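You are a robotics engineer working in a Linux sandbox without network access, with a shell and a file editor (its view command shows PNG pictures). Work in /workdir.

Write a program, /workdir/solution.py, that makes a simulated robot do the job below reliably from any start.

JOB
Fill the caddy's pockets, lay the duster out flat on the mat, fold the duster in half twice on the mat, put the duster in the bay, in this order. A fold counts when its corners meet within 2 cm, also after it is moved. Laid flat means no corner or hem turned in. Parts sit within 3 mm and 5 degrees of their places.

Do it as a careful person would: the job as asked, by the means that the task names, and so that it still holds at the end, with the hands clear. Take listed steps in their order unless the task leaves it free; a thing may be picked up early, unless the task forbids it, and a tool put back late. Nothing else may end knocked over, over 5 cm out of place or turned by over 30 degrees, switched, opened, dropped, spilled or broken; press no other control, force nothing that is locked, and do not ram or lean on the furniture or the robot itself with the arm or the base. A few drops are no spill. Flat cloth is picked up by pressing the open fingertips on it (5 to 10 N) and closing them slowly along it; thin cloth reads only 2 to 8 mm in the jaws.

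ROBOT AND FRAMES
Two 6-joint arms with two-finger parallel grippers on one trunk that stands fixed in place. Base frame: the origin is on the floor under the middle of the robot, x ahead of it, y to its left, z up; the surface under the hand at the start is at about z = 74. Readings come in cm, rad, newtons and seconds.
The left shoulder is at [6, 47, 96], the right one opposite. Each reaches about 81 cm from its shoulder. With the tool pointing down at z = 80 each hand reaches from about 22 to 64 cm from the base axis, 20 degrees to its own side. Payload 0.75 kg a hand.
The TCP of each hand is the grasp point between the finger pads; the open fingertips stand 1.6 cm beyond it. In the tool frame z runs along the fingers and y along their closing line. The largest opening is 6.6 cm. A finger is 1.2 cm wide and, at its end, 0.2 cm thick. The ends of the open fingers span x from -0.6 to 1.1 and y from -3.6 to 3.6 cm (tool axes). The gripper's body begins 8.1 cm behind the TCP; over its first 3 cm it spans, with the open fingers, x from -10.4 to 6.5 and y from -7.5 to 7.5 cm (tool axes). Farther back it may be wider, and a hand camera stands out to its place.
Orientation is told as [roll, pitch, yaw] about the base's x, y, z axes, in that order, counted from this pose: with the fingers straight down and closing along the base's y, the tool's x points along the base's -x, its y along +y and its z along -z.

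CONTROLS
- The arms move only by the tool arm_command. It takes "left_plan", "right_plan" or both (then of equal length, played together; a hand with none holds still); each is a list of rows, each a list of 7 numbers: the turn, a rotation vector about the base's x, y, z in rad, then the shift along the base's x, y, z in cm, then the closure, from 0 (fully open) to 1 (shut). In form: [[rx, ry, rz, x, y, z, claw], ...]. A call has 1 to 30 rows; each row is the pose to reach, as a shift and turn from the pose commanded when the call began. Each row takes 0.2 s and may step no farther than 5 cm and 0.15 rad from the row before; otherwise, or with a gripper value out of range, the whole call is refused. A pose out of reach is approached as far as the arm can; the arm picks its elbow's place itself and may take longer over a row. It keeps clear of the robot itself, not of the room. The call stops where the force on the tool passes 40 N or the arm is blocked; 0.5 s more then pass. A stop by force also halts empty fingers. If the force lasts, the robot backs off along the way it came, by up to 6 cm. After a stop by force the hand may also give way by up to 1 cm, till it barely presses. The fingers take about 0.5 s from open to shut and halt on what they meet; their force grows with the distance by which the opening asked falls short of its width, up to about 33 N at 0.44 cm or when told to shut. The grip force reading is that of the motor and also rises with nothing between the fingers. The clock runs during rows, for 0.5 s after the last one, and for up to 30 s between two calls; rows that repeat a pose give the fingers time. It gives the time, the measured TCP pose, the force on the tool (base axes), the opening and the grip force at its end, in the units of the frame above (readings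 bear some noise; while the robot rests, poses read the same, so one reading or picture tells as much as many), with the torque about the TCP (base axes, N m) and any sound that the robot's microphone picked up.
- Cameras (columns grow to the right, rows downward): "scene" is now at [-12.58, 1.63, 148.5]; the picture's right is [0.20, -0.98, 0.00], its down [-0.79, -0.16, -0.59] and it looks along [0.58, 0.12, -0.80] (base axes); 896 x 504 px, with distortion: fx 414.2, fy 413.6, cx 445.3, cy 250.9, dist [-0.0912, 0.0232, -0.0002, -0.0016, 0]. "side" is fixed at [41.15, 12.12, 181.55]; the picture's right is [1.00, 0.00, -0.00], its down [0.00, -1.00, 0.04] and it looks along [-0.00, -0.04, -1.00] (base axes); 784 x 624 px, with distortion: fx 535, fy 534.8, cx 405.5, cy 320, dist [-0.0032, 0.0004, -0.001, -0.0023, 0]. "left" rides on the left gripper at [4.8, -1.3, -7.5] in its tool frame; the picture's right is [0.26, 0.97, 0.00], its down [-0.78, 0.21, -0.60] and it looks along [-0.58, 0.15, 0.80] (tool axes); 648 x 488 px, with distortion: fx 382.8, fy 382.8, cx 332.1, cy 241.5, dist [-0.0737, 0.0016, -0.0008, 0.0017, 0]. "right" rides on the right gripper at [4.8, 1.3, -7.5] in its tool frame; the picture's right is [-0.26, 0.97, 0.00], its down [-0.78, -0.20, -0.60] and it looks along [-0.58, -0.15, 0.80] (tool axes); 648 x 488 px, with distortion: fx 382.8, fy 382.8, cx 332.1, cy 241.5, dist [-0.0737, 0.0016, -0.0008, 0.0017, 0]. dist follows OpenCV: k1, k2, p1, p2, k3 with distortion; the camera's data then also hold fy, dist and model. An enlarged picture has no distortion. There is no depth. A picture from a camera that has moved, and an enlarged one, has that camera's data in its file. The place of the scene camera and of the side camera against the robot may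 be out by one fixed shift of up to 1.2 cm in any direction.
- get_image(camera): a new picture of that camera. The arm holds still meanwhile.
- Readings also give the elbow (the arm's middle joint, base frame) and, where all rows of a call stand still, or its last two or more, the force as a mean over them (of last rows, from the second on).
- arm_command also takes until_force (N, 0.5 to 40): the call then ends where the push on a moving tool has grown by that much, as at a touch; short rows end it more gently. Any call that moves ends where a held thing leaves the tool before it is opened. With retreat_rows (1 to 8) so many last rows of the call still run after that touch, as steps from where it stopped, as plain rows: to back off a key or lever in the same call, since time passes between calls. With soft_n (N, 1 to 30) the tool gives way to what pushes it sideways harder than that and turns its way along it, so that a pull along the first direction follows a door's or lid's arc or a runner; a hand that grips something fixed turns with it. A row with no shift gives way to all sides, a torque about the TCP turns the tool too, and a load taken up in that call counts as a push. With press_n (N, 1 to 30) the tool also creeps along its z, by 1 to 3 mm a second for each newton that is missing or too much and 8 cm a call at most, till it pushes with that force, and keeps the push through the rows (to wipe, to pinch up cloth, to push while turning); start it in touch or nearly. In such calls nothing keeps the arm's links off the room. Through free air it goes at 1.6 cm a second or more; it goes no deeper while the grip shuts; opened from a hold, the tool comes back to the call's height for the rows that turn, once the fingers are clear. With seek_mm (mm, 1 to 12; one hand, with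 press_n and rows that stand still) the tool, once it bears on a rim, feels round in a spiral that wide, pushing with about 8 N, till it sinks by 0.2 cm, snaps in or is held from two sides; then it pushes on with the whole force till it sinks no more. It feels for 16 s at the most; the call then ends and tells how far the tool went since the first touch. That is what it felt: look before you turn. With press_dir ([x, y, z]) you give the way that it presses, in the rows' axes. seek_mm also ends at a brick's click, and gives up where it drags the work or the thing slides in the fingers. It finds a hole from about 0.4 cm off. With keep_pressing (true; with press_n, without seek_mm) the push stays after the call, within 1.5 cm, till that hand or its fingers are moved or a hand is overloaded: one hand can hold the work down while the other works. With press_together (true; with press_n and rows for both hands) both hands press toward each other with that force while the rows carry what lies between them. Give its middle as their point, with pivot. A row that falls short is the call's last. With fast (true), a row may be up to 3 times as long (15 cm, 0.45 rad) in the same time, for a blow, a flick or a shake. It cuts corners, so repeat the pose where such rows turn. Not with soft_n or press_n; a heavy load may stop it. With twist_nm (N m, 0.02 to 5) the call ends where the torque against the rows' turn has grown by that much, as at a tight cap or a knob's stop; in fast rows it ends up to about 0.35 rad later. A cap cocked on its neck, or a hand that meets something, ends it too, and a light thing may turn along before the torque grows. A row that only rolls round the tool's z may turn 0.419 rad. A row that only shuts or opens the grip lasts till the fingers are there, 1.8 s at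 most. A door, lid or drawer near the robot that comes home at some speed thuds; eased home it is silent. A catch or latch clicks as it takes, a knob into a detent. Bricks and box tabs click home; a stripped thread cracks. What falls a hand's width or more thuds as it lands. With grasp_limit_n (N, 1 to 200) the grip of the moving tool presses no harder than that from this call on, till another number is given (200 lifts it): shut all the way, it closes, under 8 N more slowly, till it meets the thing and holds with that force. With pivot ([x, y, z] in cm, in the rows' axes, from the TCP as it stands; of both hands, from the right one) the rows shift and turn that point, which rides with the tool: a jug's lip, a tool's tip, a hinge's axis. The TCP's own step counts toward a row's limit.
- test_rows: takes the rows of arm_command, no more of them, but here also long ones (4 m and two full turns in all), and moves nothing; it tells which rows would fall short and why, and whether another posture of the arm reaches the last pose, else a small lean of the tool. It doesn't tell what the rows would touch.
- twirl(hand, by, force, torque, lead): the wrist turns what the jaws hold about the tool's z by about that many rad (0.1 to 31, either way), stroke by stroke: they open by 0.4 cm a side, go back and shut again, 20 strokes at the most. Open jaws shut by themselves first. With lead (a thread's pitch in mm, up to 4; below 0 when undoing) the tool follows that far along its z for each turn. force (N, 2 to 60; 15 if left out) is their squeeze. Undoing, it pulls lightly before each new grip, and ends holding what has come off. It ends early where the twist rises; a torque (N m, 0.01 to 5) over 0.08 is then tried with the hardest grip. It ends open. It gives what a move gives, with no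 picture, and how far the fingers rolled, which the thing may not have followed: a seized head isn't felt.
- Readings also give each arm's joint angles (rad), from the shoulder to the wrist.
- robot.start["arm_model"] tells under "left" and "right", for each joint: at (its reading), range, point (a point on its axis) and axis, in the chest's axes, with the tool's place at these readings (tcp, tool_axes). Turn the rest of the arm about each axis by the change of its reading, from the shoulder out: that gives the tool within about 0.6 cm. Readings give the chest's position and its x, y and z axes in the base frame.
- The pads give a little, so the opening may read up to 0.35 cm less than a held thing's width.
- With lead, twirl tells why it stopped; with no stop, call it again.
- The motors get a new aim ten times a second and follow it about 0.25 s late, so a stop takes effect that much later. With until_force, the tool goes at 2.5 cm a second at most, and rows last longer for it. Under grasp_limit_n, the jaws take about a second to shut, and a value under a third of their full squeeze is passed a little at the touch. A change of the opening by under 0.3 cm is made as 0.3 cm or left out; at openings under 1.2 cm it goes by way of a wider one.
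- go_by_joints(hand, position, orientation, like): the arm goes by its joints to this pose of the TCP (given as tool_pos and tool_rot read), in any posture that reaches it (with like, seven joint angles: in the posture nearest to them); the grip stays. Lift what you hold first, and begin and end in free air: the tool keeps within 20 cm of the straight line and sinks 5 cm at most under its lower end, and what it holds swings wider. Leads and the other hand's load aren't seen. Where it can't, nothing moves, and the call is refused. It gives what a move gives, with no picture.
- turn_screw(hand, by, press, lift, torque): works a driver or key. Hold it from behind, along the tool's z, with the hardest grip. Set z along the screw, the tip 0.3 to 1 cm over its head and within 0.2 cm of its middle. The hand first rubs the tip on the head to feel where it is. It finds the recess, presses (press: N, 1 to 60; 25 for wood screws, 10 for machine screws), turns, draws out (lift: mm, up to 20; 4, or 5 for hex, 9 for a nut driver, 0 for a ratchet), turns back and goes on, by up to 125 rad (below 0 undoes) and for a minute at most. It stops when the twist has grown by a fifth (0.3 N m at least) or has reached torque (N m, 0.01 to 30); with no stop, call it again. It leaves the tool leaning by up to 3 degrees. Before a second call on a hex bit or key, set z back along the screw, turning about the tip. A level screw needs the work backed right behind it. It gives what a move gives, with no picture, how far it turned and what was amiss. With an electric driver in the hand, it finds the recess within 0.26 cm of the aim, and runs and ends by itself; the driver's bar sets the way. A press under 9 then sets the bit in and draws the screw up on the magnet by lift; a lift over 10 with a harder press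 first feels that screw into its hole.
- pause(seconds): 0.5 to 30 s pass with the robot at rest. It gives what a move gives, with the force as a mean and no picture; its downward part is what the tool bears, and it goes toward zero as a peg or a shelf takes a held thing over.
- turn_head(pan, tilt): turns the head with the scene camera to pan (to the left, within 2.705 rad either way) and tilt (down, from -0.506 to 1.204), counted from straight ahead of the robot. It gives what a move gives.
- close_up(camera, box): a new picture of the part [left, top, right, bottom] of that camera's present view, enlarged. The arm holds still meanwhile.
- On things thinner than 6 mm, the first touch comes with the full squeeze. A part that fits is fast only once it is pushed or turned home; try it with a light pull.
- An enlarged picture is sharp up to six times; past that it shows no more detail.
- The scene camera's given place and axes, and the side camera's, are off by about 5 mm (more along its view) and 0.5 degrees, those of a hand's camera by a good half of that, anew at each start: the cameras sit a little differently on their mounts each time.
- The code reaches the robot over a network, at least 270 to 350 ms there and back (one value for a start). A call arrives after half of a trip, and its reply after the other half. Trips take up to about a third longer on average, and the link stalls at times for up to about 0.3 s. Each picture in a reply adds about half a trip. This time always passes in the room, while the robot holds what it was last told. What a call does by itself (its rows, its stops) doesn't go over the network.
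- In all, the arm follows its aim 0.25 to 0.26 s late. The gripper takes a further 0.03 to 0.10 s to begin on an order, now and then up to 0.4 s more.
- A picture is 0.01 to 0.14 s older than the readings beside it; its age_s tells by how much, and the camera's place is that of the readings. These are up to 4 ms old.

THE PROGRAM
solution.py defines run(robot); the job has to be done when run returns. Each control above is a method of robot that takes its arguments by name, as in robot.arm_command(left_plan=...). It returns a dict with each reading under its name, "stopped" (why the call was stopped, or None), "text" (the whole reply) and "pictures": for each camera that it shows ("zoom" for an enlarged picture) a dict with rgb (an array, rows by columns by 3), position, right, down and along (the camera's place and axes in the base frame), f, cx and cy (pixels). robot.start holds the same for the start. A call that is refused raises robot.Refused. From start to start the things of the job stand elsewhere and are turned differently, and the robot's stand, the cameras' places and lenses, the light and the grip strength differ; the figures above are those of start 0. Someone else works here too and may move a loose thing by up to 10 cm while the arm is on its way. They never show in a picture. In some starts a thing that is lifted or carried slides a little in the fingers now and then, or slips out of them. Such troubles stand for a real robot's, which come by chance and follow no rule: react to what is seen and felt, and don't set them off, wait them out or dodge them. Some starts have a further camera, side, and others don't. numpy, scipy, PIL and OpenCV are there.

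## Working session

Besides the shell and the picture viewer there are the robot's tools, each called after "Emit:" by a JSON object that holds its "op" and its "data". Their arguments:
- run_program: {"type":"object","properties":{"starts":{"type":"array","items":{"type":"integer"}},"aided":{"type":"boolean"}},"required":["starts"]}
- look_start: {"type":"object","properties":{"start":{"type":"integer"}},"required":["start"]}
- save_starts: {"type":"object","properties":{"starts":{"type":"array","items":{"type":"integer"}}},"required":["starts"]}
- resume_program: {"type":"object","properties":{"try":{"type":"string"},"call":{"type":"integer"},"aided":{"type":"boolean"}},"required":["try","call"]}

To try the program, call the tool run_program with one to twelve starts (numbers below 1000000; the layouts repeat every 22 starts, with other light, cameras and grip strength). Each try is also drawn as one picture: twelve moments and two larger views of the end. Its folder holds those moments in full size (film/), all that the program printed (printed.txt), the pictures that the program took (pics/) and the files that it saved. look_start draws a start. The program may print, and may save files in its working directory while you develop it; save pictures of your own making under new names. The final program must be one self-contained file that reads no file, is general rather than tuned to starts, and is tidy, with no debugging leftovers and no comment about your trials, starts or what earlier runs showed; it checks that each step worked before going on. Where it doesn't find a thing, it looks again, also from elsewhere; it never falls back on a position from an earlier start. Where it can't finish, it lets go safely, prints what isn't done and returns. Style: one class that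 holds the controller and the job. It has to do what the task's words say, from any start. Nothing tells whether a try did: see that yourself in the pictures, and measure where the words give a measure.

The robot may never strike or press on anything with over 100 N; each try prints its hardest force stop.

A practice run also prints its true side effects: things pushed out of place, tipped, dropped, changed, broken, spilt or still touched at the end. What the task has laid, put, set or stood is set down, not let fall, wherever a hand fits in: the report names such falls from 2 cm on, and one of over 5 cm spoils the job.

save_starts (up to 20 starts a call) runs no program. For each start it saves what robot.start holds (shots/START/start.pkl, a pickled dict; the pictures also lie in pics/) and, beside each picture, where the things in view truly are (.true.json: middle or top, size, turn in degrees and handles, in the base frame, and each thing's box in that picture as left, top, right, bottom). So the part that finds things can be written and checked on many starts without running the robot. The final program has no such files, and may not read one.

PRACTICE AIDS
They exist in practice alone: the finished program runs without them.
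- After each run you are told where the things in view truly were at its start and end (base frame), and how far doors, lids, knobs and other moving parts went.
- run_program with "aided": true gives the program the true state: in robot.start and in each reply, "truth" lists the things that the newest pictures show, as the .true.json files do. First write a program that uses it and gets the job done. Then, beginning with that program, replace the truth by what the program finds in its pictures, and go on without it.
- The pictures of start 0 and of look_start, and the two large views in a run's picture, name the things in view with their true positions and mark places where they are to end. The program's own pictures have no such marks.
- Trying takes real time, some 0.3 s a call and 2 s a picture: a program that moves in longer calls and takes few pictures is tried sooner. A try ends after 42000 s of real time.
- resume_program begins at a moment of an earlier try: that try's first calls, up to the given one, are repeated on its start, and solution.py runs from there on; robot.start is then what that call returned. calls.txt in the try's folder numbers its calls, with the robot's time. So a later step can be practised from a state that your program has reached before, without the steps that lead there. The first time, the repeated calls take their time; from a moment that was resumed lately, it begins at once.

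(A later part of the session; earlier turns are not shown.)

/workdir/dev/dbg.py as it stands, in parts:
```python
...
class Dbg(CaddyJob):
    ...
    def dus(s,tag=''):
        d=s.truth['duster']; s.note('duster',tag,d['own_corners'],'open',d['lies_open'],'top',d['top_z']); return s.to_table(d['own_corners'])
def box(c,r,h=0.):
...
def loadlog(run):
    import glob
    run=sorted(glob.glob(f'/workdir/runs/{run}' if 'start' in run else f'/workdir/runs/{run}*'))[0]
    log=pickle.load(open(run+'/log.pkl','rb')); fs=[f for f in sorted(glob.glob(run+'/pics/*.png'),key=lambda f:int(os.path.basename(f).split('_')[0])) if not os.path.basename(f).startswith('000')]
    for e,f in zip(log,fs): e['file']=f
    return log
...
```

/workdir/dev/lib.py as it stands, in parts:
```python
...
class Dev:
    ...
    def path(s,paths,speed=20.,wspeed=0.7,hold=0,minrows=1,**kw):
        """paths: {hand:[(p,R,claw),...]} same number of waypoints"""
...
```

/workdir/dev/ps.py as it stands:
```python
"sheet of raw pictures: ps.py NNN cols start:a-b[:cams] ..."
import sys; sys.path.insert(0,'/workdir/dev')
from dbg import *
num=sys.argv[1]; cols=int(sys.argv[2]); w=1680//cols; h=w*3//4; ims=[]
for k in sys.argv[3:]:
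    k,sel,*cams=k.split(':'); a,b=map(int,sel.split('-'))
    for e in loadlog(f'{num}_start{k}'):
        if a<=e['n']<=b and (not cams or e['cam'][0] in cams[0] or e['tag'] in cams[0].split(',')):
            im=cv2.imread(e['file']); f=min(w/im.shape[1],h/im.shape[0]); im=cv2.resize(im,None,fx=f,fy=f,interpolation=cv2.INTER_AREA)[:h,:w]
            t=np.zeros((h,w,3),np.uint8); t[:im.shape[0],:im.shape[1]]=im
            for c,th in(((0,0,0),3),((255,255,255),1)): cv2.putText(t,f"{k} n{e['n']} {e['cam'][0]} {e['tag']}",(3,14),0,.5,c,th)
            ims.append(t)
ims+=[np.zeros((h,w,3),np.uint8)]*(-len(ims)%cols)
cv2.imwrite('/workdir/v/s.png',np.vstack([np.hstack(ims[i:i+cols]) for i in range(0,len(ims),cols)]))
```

```bash
cd /workdir; grep -E "FOLD1|ERR (held1|fold1|nudg)|NUDGE|dragged" runs/050*/log.txt | sed 's/runs.050_start//; s/.log.txt:\[\([0-9]*\)|[^]]*\]/ \1/' | cut -c1-150
```

```text
12 140 FOLD1 (0.85,)
12 153 ERR held1 0.85 [-1.21  0.79  0.1 ] [-0.8  -0.41 -0.2 ] top 3.0
12 158 ERR fold1 [-1.31  0.89  0.1 ] [-0.8  -0.41 -0.2 ] top 1.9
12 158 NUDGE 5
12 162   dragged [-1.7   0.74 -0.35] [-1.36 -0.11 -0.43]
12 163 ERR nudging [-1.2   0.69  0.1 ] [-0.5 -0.1 -0.1] top 2.0
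12 165 ERR nudged [-1.1   0.69  0.1 ] [-0.6 -0.3  0. ] top 2.0
13 113 FOLD1 (0.85,)
13 126 ERR held1 0.85 [ 0.19  1.2  -0.2 ] [-0.09 -0.8  -0.6 ] top 3.2
13 129 ERR fold1 [-0.11  1.1  -0.1 ] [-0.09 -0.8  -0.5 ] top 1.7
13 129 NUDGE 2.5
13 133   dragged [-0.64  0.77 -0.36] [-0.68 -0.51 -0.35]
13 134 ERR nudging [ 0.4  0.4 -0.7] [ 0.1 -0.6 -0.3] top 1.2
13 136 ERR nudged [ 0.5  0.1 -0.6] [ 0.2 -0.3 -0.4] top 1.2
13 203 FOLD1 (1.1,)
13 215 ERR held1 1.10 [ 0.4  0.2 -1.3] [-0.9  -0.21  0.  ] top 4.8
13 218 ERR fold1 [ 0.3  0.2 -1.3] [-0.5 -0.1 -0.1] top 1.5
13 218 NUDGE 5
13 222   dragged [-0.07  0.03 -0.26] [-0.61 -0.01 -0.39]
13 223 ERR nudging [ 0.4  0.3 -1.3] [-0.4 -0.1 -0.1] top 1.5
13 225 ERR nudged [ 0.3  0.3 -1.3] [-0.4 -0.2 -0.1] top 1.5
14 50 FOLD1 (0, 1.1)
14 63 ERR held1 0.00 [-1.2  0.4 -0.1] [-1.8 -0.  -0.1] top 4.1
14 70 ERR held1 1.10 [-1.1  0.6 -0.2] [-1.   0.3 -0.1] top 5.0
14 74 ERR fold1 [-0.9  0.5 -0.2] [-0.8  0.3 -0.2] top 1.9
14 74 NUDGE 2.5
14 78   dragged [-0.96  0.57 -0.29] [-0.86  0.22 -0.08]
14 79 ERR nudging [-0.9  0.6 -0.3] [-0.6  0.5 -0.2] top 1.7
14 81 ERR nudged [-0.8  0.5 -0.2] [-0.6  0.4 -0.2] top 1.6
16 189 FOLD1 (1.1,)
16 202 ERR held1 1.10 [-1.39 -0.53 -0.1 ] [-1.19 -0.62  0.4 ] top 6.3
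16 205 ERR fold1 [-1.29 -0.52 -0.1 ] [-1.09 -0.52  0.6 ] top 2.0
16 205 NUDGE 5
16 209   dragged [-1.14 -0.44 -0.32] [-1.07 -0.58 -0.34]
16 210 ERR nudging [-1.19 -0.62 -0.1 ] [-1.29 -0.62  0.6 ] top 2.0
16 212 ERR nudged [-1.29 -0.52 -0.2 ] [-1.19 -0.52  0.7 ] top 2.0
6 208 FOLD1 (0, 1.1)
6 221 ERR held1 0.00 [-2.3  -0.01  0.  ] [-0.6  0.1 -1.3] top 4.4
6 228 ERR held1 1.10 [-0.1 -1.  -0.2] [-0.8 -0.9 -0.9] top 5.1
6 232 ERR fold1 [ 0.  -0.9 -0.1] [-0.6 -0.9 -1.2] top 1.8
6 232 NUDGE 2.5
6 236   dragged [-0.05 -1.07 -0.16] [-0.92 -1.03 -0.15]
6 237 ERR nudging [ 0.1 -0.9 -0.4] [-0.6 -0.7 -1. ] top 1.7
6 239 ERR nudged [ 0.  -0.8 -0.1] [-0.6 -0.9 -1.3] top 1.7
8 143 FOLD1 (1.1,)
8 155 ERR held1 1.10 [-1.98 -1.92 -0.3 ] [ 0.62 -1.59 -2.3 ] top 5.0
8 159 ERR fold1 [-2.08 -1.93 -0.3 ] [ 0.62 -1.59 -2.3 ] top 2.5
8 159 NUDGE 2.5
8 163   dragged [-2.26 -1.73 -0.39] [-0.15 -1.46 -0.62]
8 164 ERR nudging [-1.48 -1.92 -1.5 ] [ 0.62 -1.59 -2.3 ] top 2.5
8 166 ERR nudged [-1.57 -2.12 -1.1 ] [ 0.82 -1.59 -2.5 ] top 2.6
9 72 FOLD1 (0.85,)
9 87 ERR held1 0.85 [-0.1 -1.2  0. ] [-4.31 -2.49 -0.1 ] top 3.9
9 90 ERR fold1 [-0.1 -1.2  0. ] [-4.31 -2.49 -0.1 ] top 3.8
9 141 FOLD1 (1.1,)
9 153 ERR held1 1.10 [-0.9 -0.6  0. ] [-0.6 -0.3 -0.4] top 4.8
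9 156 ERR fold1 [-0.8 -0.6  0. ] [-0.5 -0.3 -0.6] top 1.9
9 156 NUDGE 2.5
9 160   dragged [-0.46 -0.18 -0.68] [-0.52 -0.3  -0.49]
9 161 ERR nudging [-0.8 -0.6 -0.2] [-0.5 -0.3 -0.9] top 1.9
9 163 ERR nudged [-0.8 -0.5  0. ] [-0.6 -0.4 -0.6] top 1.7
9 256 FOLD1 (0.85,)
9 269 ERR held1 0.85 [-0.39  2.8   0.5 ] [-0.8 -1.1  0. ] top 3.3
9 272 ERR fold1 [-0.39  2.6   0.7 ] [-0.7 -1.   0. ] top 2.2
9 272 NUDGE 5
9 276   dragged [-1.03  2.22 -0.33] [-1.14 -0.74 -0.26]
9 277 ERR nudging [ 0.6 -0.3 -0.1] [-0.2 -0.5 -0.1] top 1.2
9 279 ERR nudged [ 0.7 -0.4 -0.1] [-0.2 -0.5 -0.1] top 1.3
```

```bash
cd /workdir; grep -E "FOLD2|ERR (hang |held2|fold2|scooped|held3|moved)|tent|STOW" runs/050*/log.txt | sed 's/runs.050_start//; s/.log.txt:\[\([0-9]*\)|[^]]*\]/ \1/' | cut -c1-170; which gcc cc g++ clang tcc; python3 -c "import numba" 
```

```text
12 165 FOLD2 S 0 (0.8, 1.1)
12 181 ERR hang max 14.5 top 16.2 | in-bot [-3.54 -9.12 -3.7 ] | in-top [ 8.36 -9.75 -3.8 ] | top [ 8.31 -1.45 -0.6 ]
12 189 ERR held2 0.00 max 19.0 top 3.9 | in-bot [ 4.06 -9.17  0.  ] | in-top [ 10.1  -16.03   0.  ] | top [ 6.72 -2.76  0.  ]
12 193 ERR fold2 max 19.1 top 3.2 | in-bot [ 5.06 -8.57  0.  ] | in-top [ 11.7  -15.12   0.  ] | top [ 7.12 -2.75  0.  ]
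13 136 FOLD2 S 0 (0.8, 1.1)
13 152 ERR hang max 10.7 top 16.4 | in-bot [ 0.5  0.3 -0.6] | in-top [ 9.59  0.86 -4.7 ] | top [10.2   0.17 -2.5 ]
13 160 ERR held2 0.00 max 10.6 top 4.1 | in-bot [1.9  0.31 0.  ] | in-top [10.18  2.87  0.1 ] | top [9.98 2.47 0.5 ]
13 164 ERR fold2 max 10.6 top 2.7 | in-bot [1.9  0.41 0.  ] | in-top [10.18  2.97  0.1 ] | top [9.98 2.57 0.5 ]
13 225 FOLD2 T 5 (1.1, 0.8)
13 239   tent lower 25.7 upper 25.4 hem x [ 6.19 12.46 12.66  6.  ]
13 251 ERR hang max 5.1 top 17.1 | in-bot [ 0.59  1.7  -0.6 ] | in-top [-0.43  4.2   0.1 ] | top [1.57 4.61 1.6 ]
13 260 ERR held2 1.10 max 5.6 top 12.5 | in-bot [0.7 0.6 0. ] | in-top [-1.24  5.49  0.  ] | top [-1.13  5.19  1.6 ]
13 271 ERR held2 0.80 max 3.4 top 12.3 | in-bot [-0.4  0.7 -0.8] | in-top [-2.19 -2.11 -1.5 ] | top [-2.4  -0.22 -0.1 ]
13 276 ERR fold2 max 5.3 top 1.9 | in-bot [0.7 0.4 0.4] | in-top [-1.33  4.69  0.5 ] | top [-2.23  4.49  1.7 ]
14 81 FOLD2 T 5 (1.1, 0.8)
14 90   tent lower 27.3 upper 26.9 hem x [11.74 11.44  9.72 10.12]
14 100 ERR hang max 4.0 top 18.3 | in-bot [ 1.9  0.1 -0.4] | in-top [ 1.6 -1.6 -1.2] | top [ 3.8 -0.1 -1.1]
14 109 ERR held2 1.10 max 2.2 top 12.0 | in-bot [ 0.9 -0.1  0. ] | in-top [ 1.2 -1.   0.4] | top [ 1.9 -0.9  0.6]
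14 120 ERR held2 0.80 max 7.4 top 12.9 | in-bot [-0.1 -4.6 -1. ] | in-top [-0.8 -5.2 -1.3] | top [-1.79 -7.1  -0.7 ]
16 212 FOLD2 T 8 (0, 1.1)
16 221   tent lower 23.6 upper 22.9 hem x [7.09 6.69 8.54 9.43]
16 230 ERR hang max 4.8 top 20.1 | in-bot [ 1.42 -0.87 -0.2 ] | in-top [ 3.26  2.36 -1.2 ] | top [ 1.74 -2.07 -0.3 ]
16 238 ERR held2 0.00 max 6.5 top 9.1 | in-bot [ 1.26 -3.28  0.  ] | in-top [4.05 2.48 0.9 ] | top [ 4.64 -1.81  0.  ]
16 247 ERR held2 1.10 max 5.0 top 12.1 | in-bot [0.48 1.11 0.8 ] | in-top [ 1.42 -0.77 -3.7 ] | top [ 1.81 -0.47 -1.9 ]
16 250 ERR fold2 max 7.4 top 2.6 | in-bot [0.3  0.21 0.3 ] | in-top [ 0.76  7.32 -0.2 ] | top [1.46 7.13 0.  ]
6 239 FOLD2 T 8 (1.1, 0.8)
6 248   tent lower 24.0 upper 23.6 hem x [9.58 9.59 9.35 9.75]
6 260 ERR hang max 6.2 top 16.3 | in-bot [ 1.4 -0.1 -0.8] | in-top [ 6.    0.32 -0.8 ] | top [6.2  0.32 0.4 ]
6 269 ERR held2 1.10 max 5.1 top 11.6 | in-bot [ 4.6  -0.19  0.  ] | in-top [4.8  1.81 0.  ] | top [3.19 3.01 0.8 ]
6 280 ERR held2 0.80 max 9.3 top 9.9 | in-bot [8.09 2.02 0.  ] | in-top [8.79 2.92 0.1 ] | top [7.49 4.22 1.4 ]
6 285 ERR fold2 max 9.1 top 4.1 | in-bot [7.9  1.72 0.  ] | in-top [8.69 2.62 0.1 ] | top [7.69 3.72 1.1 ]
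8 166 FOLD2 P 5 (0, 1.1)
8 176   tent lower 25.5 upper 25.9 hem x [10.61 10.32 11.04  9.34]
8 185 ERR hang max 8.9 top 18.1 | in-bot [ 4.4  -0.15  0.4 ] | in-top [ 4.9  -0.04 -2.5 ] | top [ 8.43 -2.3   1.6 ]
8 193 ERR held2 0.00 max 4.1 top 5.8 | in-bot [ 0.81 -0.59  0.3 ] | in-top [ 4.01 -0.95  0.1 ] | top [ 1.21 -1.19  2.7 ]
8 202 ERR held2 1.10 max 4.6 top 13.0 | in-bot [ 0.92 -1.29  1.  ] | in-top [ 2.72 -1.67  1.  ] | top [ 1.54 -3.08  3.  ]
8 207 ERR fold2 max 4.0 top 2.9 | in-bot [ 0.4 -0.4  0.6] | in-top [ 2.51 -0.97  0.3 ] | top [-0.48 -2.01  2.8 ]
8 207 STOW side (0, 0.8)
8 219 ERR scooped max 4.0 top 2.9 | in-bot [ 0.42 -0.37  0.6 ] | in-top [ 2.56 -0.84  0.3 ] | top [-0.38 -2.03  2.8 ]
9 163 FOLD2 T 5 (0.8, 1.1)
9 172   tent lower 26.7 upper 26.5 hem x [ 9.84 10.05  9.94  9.74]
9 181 ERR hang max 9.6 top 18.6 | in-bot [ 5.29 -3.42 -1.8 ] | in-top [ 8.69 -2.43 -1.5 ] | top [ 8.79 -3.93 -0.6 ]
9 192 ERR held2 0.80 max 4.2 top 11.3 | in-bot [ 2.59 -3.31  0.  ] | in-top [ 2.59 -2.41  0.1 ] | top [ 2.49 -3.21  0.7 ]
9 201 ERR held2 1.10 max 3.2 top 12.7 | in-bot [ 1.8  -0.01  0.5 ] | in-top [1.8  0.19 0.9 ] | top [2.4  0.19 2.1 ]
9 204 ERR fold2 max 2.4 top 2.4 | in-bot [ 1.1 -1.3  0. ] | in-top [ 1.6  -1.11  0.  ] | top [ 2.   -1.31  0.1 ]
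9 204 STOW arc (0, 0.8)
9 211 ERR scooped max 2.0 top 4.2 | in-bot [ 1.53 -0.41  0.  ] | in-top [2.   0.02 0.  ] | top [ 2.02 -0.28  0.1 ]
9 215 ERR held3 0.00 max 1.9 top 4.1 | in-bot [ 1.4 -0.5  0. ] | in-top [ 1.9  -0.21  0.  ] | top [ 1.7  -0.41  0.3 ]
9 218 ERR held3 0.80 max 1.8 top 4.7 | in-bot [ 1.4 -0.5  0. ] | in-top [ 1.8  -0.31  0.  ] | top [ 1.4 -0.7  0.3]
9 222 ERR moved max 1.8 top 2.3 | in-bot [ 1.4 -0.5  0. ] | in-top [ 1.8  -0.31  0.  ] | top [ 1.3 -0.6  0.3]
9 279 FOLD2 T 8 (1.1, 0.8)
9 288   tent lower 22.9 upper 22.6 hem x [ 9.79 10.31 10.51  8.99]
9 300 ERR hang max 7.6 top 16.3 | in-bot [-1.49  3.31  0.  ] | in-top [5.91 1.68 0.  ] | top [ 4.9  -0.02  0.  ]
9 313 ERR held2 1.10 max 10.2 top 14.7 | in-bot [-4.49  4.22  0.  ] | in-top [4.03 9.39 0.2 ] | top [5.02 6.58 0.  ]
9 317 ERR fold2 max 10.2 top 4.7 | in-bot [-3.69  3.81  0.  ] | in-top [4.63 9.08 0.2 ] | top [5.62 6.28 0.  ]which: no gcc in (/usr/local/sbin:/usr/local/bin:/usr/sbin:/usr/bin:/sbin:/bin)
which: no cc in (/usr/local/sbin:/usr/local/bin:/usr/sbin:/usr/bin:/sbin:/bin)
which: no g++ in (/usr/local/sbin:/usr/local/bin:/usr/sbin:/usr/bin:/sbin:/bin)
which: no clang in (/usr/local/sbin:/usr/local/bin:/usr/sbin:/usr/bin:/sbin:/bin)
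which: no tcc in (/usr/local/sbin:/usr/local/bin:/usr/sbin:/usr/bin:/sbin:/bin)
Traceback (most recent call last):
  File "<string>", line 1, in <module>
    import numba
ModuleNotFoundError: No module named 'numba'
```

```bash
cd /workdir; cat > /tmp/n.py <<'E'
import sys; sys.path.insert(0,'/workdir/dev')
from dbg import *
for st,a,b in((12,158,165),(13,129,136),(14,74,81),(16,205,212),(6,232,239),(9,156,163),(9,272,279)):
    E=[e for e in loadlog(f'050_start{st}') if a<=e['n']<=b]
    C=[np.array(e['truth']['duster']['own_corners']) for e in E]
    print(st,[e['n'] for e in E],'x',C[0][:,0],'moved',(C[-1]-C[0])[:,:2].tolist().__repr__().replace('999999999','')[:0],np.round(C[-1]-C[0],1)[:,:2].tolist(), 'z',C[0][:,2]-74)
E
python3 /tmp/n.py; python3 dev/ps.py 050 4 12:158-165:s 13:129-136:s 9:272-279:s 16:205-212:s
```

```text
12 [158, 163, 165] x [45.3 46.6 45.9 45.1] moved  [[-1.6, -0.2], [-1.8, 0.0], [-1.7, -0.4], [-1.5, -0.3]] z [0.3 0.2 0.3 0.1]
13 [129, 134, 136] x [47.6 46.9 46.8 47.5] moved  [[-0.8, -0.1], [-1.0, 1.4], [-0.4, 0.4], [-0.5, 0.4]] z [0.6 0.2 0.1 0.1]
14 [74, 79, 81] x [47.7 46.9 46.6 47.5] moved  [[-1.3, 0.1], [-1.1, 0.2], [-1.1, 0.5], [-1.2, 0.5]] z [0.3 0.1 0.1 0.3]
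16 [205, 210, 212] x [50.2 48.9 46.1 47.2] moved  [[-1.5, -0.3], [-1.5, -0.3], [-1.3, -0.6], [-1.2, -0.6]] z [0.2 0.1 0.8 0.2]
6 [232, 237, 239] x [47.2 47.2 47.9 48.5] moved  [[-0.3, -1.1], [-0.3, -1.0], [-1.1, -1.3], [-1.1, -1.3]] z [0.3 0.2 0.1 1.3]
9 [156, 161, 163] x [48.6 49.1 49.9 49.1] moved  [[-0.6, -0.3], [-0.5, -0.2], [-0.8, 0.1], [-0.8, 0.2]] z [0.1 0.7 0.1 0.1]
9 [272, 277, 279] x [46.5 47.4 48.1 46.9] moved  [[-0.2, 0.6], [-0.9, 0.4], [-1.4, -0.1], [-1.3, 3.6]] z [0.9 0.1 0.1 0.2]
```

View /workdir/v/s.png

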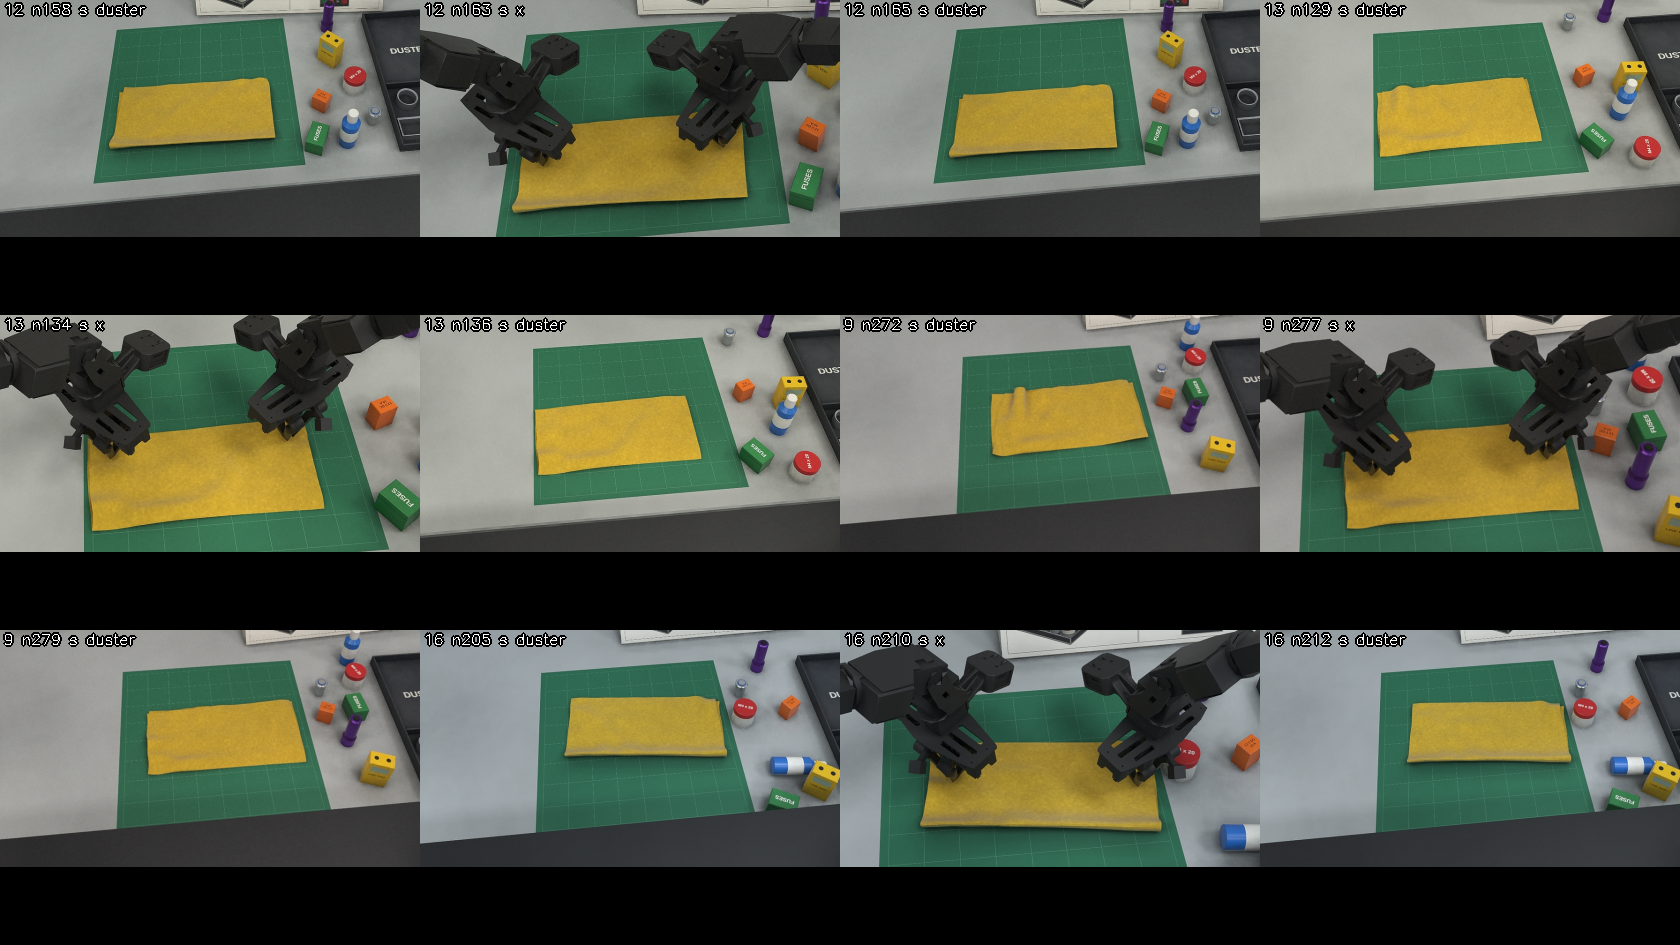

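```bash
cd /workdir; grep -n -o -E "press_n=[^,)]*|press=[^,)]*" dev/*.py | grep -v job.py | sort | uniq -c | awk '{print $2}' | tr '\n' ' '; echo; ls -la --time-style=full-iso dev/t*.py dev/cl*.py | awk '{print $6,substr($7,1,5),$9}' | sort | tr '\n' ';'; ls runs | awk -F_ '{print $1}' | uniq -c | awk '{printf "%s:%s ",$2,$1}'
```

```text
dev/cl.py:15:press=1.1 dev/cl2.py:16:press=.6 dev/cl2.py:32:press=.6 dev/cl2.py:53:press=.6 dev/cl2.py:70:press_n=force dev/cl2.py:88:press=.3 dev/cl2.py:98:press=.5 dev/dbg.py:3:press=True dev/ear.py:12:press_n=force dev/f_old.py:94:press_n=4 dev/lib.py:3:press=True dev/vis0.py:5:press=True dev/x1.py:33:press_n=3 dev/x1.py:55:press_n=2 dev/x2.py:46:press_n=4 dev/x4.py:119:press_n=1.5 dev/x4.py:143:press_n=3 dev/x4.py:78:press_n=4 
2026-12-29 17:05 dev/t6.py;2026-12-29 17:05 dev/t7.py;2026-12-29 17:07 dev/cl.py;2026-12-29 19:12 dev/cl2.py;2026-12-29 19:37 dev/t8.py;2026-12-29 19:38 dev/t9.py;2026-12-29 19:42 dev/t10.py;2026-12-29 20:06 dev/t11.py;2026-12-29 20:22 dev/t12.py;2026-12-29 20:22 dev/t13.py;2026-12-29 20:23 dev/tipdata.py;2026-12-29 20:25 dev/cl3.py;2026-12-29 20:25 dev/t14.py;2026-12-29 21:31 dev/t1.py;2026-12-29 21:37 dev/t4.py;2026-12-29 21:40 dev/t5.py;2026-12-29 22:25 dev/t2.py;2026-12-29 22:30 dev/t15.py;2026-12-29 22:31 dev/t16.py;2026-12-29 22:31 dev/t17.py;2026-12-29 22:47 dev/t18.py;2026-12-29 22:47 dev/t19.py;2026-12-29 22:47 dev/t20.py;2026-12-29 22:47 dev/t21.py;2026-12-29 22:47 dev/t22.py;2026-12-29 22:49 dev/t23.py;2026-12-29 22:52 dev/t3.py;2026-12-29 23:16 dev/t24.py;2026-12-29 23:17 dev/t25.py;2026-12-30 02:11 dev/t26.py;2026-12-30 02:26 dev/t27.py;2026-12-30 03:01 dev/t28.py;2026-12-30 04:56 dev/t29.py;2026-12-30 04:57 dev/t30.py;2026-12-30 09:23 dev/t31.py;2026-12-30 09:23 dev/t32.py;003:1 004:1 005:4 006:3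 007:4 008:6 009:1 010:1 011:1 012:1 013:1 014:1 015:1 016:1 017:1 018:1 019:1 020:6 021:1 022:1 023:6 024:6 025:1 026:6 027:6 028:1 029:1 030:1 031:1 032:1 033:1 034:1 035:1 036:1 037:1 038:1 039:12 040:1 041:1 042:1 043:1 044:12 045:1 046:1 047:12 048:12 049:12 050:12 
```

```bash
cd /workdir; sed -n 50,110p dev/cl2.py; for r in 009 010 011 012 013 014 015 016 017 018 019 021 022; do echo == $r; ls -d runs/${r}*; ls runs/${r}*/ | tr '\n' ' '; done 2>/dev/null | head -60
```

```text
    j.go({h:[(j.tip(h),12,YY[h],.3),([x0+24,cy+SIDE[h]*w/2],27,YY[h],.3)] for h in SIDE},rest=2); j.show('up',L,R_)
    j.go({h:[([x0+x,cy+SIDE[h]*w/2],z,YY[h],.3) for x,z in((26,25),(19,21.5),(3,3.5),(0,1.))] for h in SIDE})
    j.unnip((L,R_),out={h:np.array([-2.3,0,0]) for h in SIDE}); j.away(L,R_)
def trial(j,h,xy,yaw,gap=4.5,press=.6,roll=0.,slide=(0,0),step=1.,z=.25,lift=5,tag='',back=True):
    "roll: lowers the finger on the left of the facing way when negative"
    p,R=j.hp(h,xy,z,yaw,0.,roll*across(toward(yaw))); slide=np.r_[slide,0]
    j.travel({h:[(np.r_[j.goal(h)[0][:2],max(j.goal(h)[0][2],p[2]+6)],None),(p+5*UP,R,gap),(p+1.2*UP,R)]},rest=1)
    j.touch({h:(p,R)},press); F=j.state[h+'_wrist_force'][2]; g0=j.goal(h)[0]; t0=j.tip(h)
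    gs=list(np.arange(gap-step,1.7,-step))+[1.4]
    j.travel({h:[(g0+slide*(gap-g)/gap,None,g) for g in gs]+[(g0+slide,None,.55),(None,None,0.)]})
    o=j.opening(h); t1=j.tip(h); j.move(h,g0+slide+lift*UP,speed=8,rest=1); j.glance(h)
    j.note(f'{tag} F {F} z {t0[2]-74:.2f} at',t0[:2],'moved',(t1-t0)[:2],f'o {o} lifted o {j.opening(h)} g',j.state[h+'_grasp_force'],j.truth['duster']['own_corners'])
    if back:
        j.move(h,g0+slide,speed=8); j.travel({h:[(g0,None,gap)]},rows=2); j.shift(h,5*UP)
def soft(j,spots,gap=5.5,force=5,step=.45,least=0.,z=.3,roll=0.,slide=(0,0)):
    T={h:j.tp(h,xy,z,yaw,least) if not roll else j.hp(h,xy,z,yaw,0.,roll*across(toward(yaw))) for h,(xy,yaw) in spots.items()}; slide=np.r_[slide,0]
    j.travel({h:[(np.r_[j.goal(h)[0][:2],max(j.goal(h)[0][2],p[2]+7)],None),(p+6*UP,R,gap),(p+1.5*UP,R)] for h,(p,R) in T.items()},rest=1)
    j.touch(T,-.6); j.touch(T,0.)
    for h in T: j.note('  down',h[0],'err',j.pose(h)[0]-T[h][0],np.degrees(T[h][1].T@turn_of(j.pose(h)[1]@T[h][1].T)),'F',j.state[h+'_wrist_force'])
    gs=list(np.arange(gap-step,1.6,-step))+[1.3]
    j.travel({h:[(None,None,gap)]*4+[(j.goal(h)[0]+slide*(gap-g)/gap,None,g) for g in gs]+[(j.goal(h)[0]+slide,None,.55),(None,None,0.)] for h in T},press_n=force,press_dir=[0,0,-1])
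    j.show('  soft',*T); j.note('  tips',*[j.tip(h) for h in T]); return j.state['text']
def firm(j,*hs):
    g0={h:j.goal(h)[0] for h in hs}
    j.travel({h:[(g0[h]+2.2*UP,None)] for h in hs},speed=8,rest=1); j.show('  lift',*hs)
    for k in range(3):
        W=[h for h in hs if j.state[h+'_grasp_force']<12]
        if not W: break
        j.travel({h:[(g0[h]+.7*UP,None),(None,None),(None,None,1.3),(None,None,0.),(j.goal(h)[0],None)] for h in W},rest=1); j.show('  again',*W)
def level(j,pts):
    "go and make up for the sag"
    T={h:j.hp(h,*p) for h,p in pts.items()}
    j.travel({h:[t] for h,t in T.items()},speed=14,rest=2)
    return {h:T[h][0][2]-j.pose(h)[0][2] for h in T}
def lay_pass(j,w,xf,cy,H=24.2):
    j.go({h:[(j.tip(h),10,YY[h],.3),([xf-8,cy+SIDE[h]*w/2],H+4,YY[h],.3)] for h in SIDE})
    dz=level(j,{h:([xf+3.5,cy+SIDE[h]*w/2],H+3.,YY[h],.3) for h in SIDE}); j.show('up',L,R_); j.note('dz',dz)
    j.go({h:[([xf+x,cy+SIDE[h]*w/2],z+dz[h],YY[h],.3) for x,z in((-1,H-.5),(-H+1.5,3.),(-H-.5,1.))] for h in SIDE})
    j.unnip((L,R_),press=.3,out={h:np.array([-2.6,0,0]) for h in SIDE}); j.away(L,R_)
def fold1(j,C,cy,xe):
    cen=C.mean(0)[:2]; Cl=C[np.argsort(-C[:,1])]
    ml,mr=Cl[:2,:2].mean(0),Cl[2:,:2].mean(0); e=unit(ml-mr); a=heading(e)
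    soft(j,{L:(ml-2.2*e,wrap(a+np.pi)),R_:(mr+2.2*e,a)},gap=4.5,force=4,step=.7,least=.3); firm(j,L,R_); w=norm(ml-mr)-4.4+.8; cx=(ml+mr)[0]/2
    j.go({h:[([cx+x,cy+SIDE[h]*w/2],z,YY[h],.3) for x,z in ((0,5),(0,11))] for h in SIDE},speed=10)
    dz=level(j,{h:([xe+16,cy+SIDE[h]*w/2],15.5,YY[h],.3) for h in SIDE}); j.look('tent')
    j.go({h:[([xe+x,cy+SIDE[h]*w/2],z+dz[h],YY[h],.3) for x,z in((12,12),(2,3),(0,1))] for h in SIDE},speed=10)
    j.travel({h:[(j.goal(h)[0],None,2.),(j.goal(h)[0]+[-3,0,.5],None,3.),(j.goal(h)[0]+[-4,0,7.],None,3.)] for h in SIDE},speed=8)
    j.away(L,R_)
def scoop(j,h,edge,inward,gap=4.5,outside=.8,roll=.07,press=.5,pics=False):
    yaw=j.face(h,edge,heading(across(inward))); xy=edge+(gap/2-outside)*inward; slide=np.r_[inward*gap/2,0]
    p,R=j.hp(h,xy,.25,yaw,0.,roll*inward)
    j.travel({h:[(np.r_[j.goal(h)[0][:2],max(j.goal(h)[0][2],p[2]+6)],None),(p+6*UP,R,gap),(p+1.5*UP,R)]},rest=1)
    j.touch({h:(p,R)},-.6); j.touch({h:(p,R)},press); F=j.state[h+'_wrist_force'][2]; g0=j.goal(h)[0]; t0=j.tip(h)
    if pics: j.glance(h)
    gs=list(np.arange(gap-.75,1.7,-.75))+[1.4]; rows=[(g0+slide*(gap-g)/gap,None,g) for g in gs]+[(g0+slide,None,.55),(None,None,0.)]
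    if pics: j.travel({h:rows[:2]}); j.glance(h); rows=rows[2:]
    j.travel({h:rows}); j.note(f'  scoop F {F} z {t0[2]-74:.2f} at',t0[:2],'moved',(j.tip(h)-t0)[:2],'o',j.opening(h)); firm(j,h)
    if pics: j.glance(h)
    return yaw
def feather(j,h,xy,yaw,gap=6.,step=.4,over=.04,relax=.3):
    p,R=j.tp(h,xy,.15,yaw); T={h:(p,R)}
== 009
runs/009_start13
calls.txt film film.png log.pkl log.txt pics printed.txt solution.py == 010
runs/010_start13
calls.txt film film.png log.pkl log.txt pics printed.txt solution.py state107.pkl state85.pkl state96.pkl == 011
runs/011_start13
calls.txt film film.png log.pkl log.txt pics printed.txt solution.py == 012
runs/012_start13
calls.txt film film.png log.pkl log.txt pics printed.txt solution.py state102.pkl state114.pkl state77.pkl state89.pkl == 013
runs/013_start13
calls.txt film film.png log.pkl log.txt pics printed.txt solution.py == 014
runs/014_start13
calls.txt film film.png log.pkl log.txt pics printed.txt solution.py state115.pkl == 015
runs/015_start13
calls.txt film film.png log.pkl log.txt pics printed.txt solution.py state103.pkl state118.pkl state91.pkl == 016
runs/016_start13
calls.txt film film.png log.pkl log.txt pics printed.txt solution.py state138.pkl == 017
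runs/017_start13
calls.txt film film.png log.pkl log.txt pics printed.txt solution.py state117.pkl state132.pkl == 018
runs/018_start13
calls.txt film film.png log.pkl log.txt pics printed.txt solution.py state145.pkl state150.pkl == 019
runs/019_start13
a.pkl b.pkl c.pkl calls.txt film film.png log.pkl log.txt pics printed.txt solution.py == 021
runs/021_start9
calls.txt film film.png log.pkl log.txt pics printed.txt solution.py tips.pkl == 022
runs/022_start3
calls.txt film film.png log.pkl log.txt pics printed.txt solution.py tips.pkl 
```

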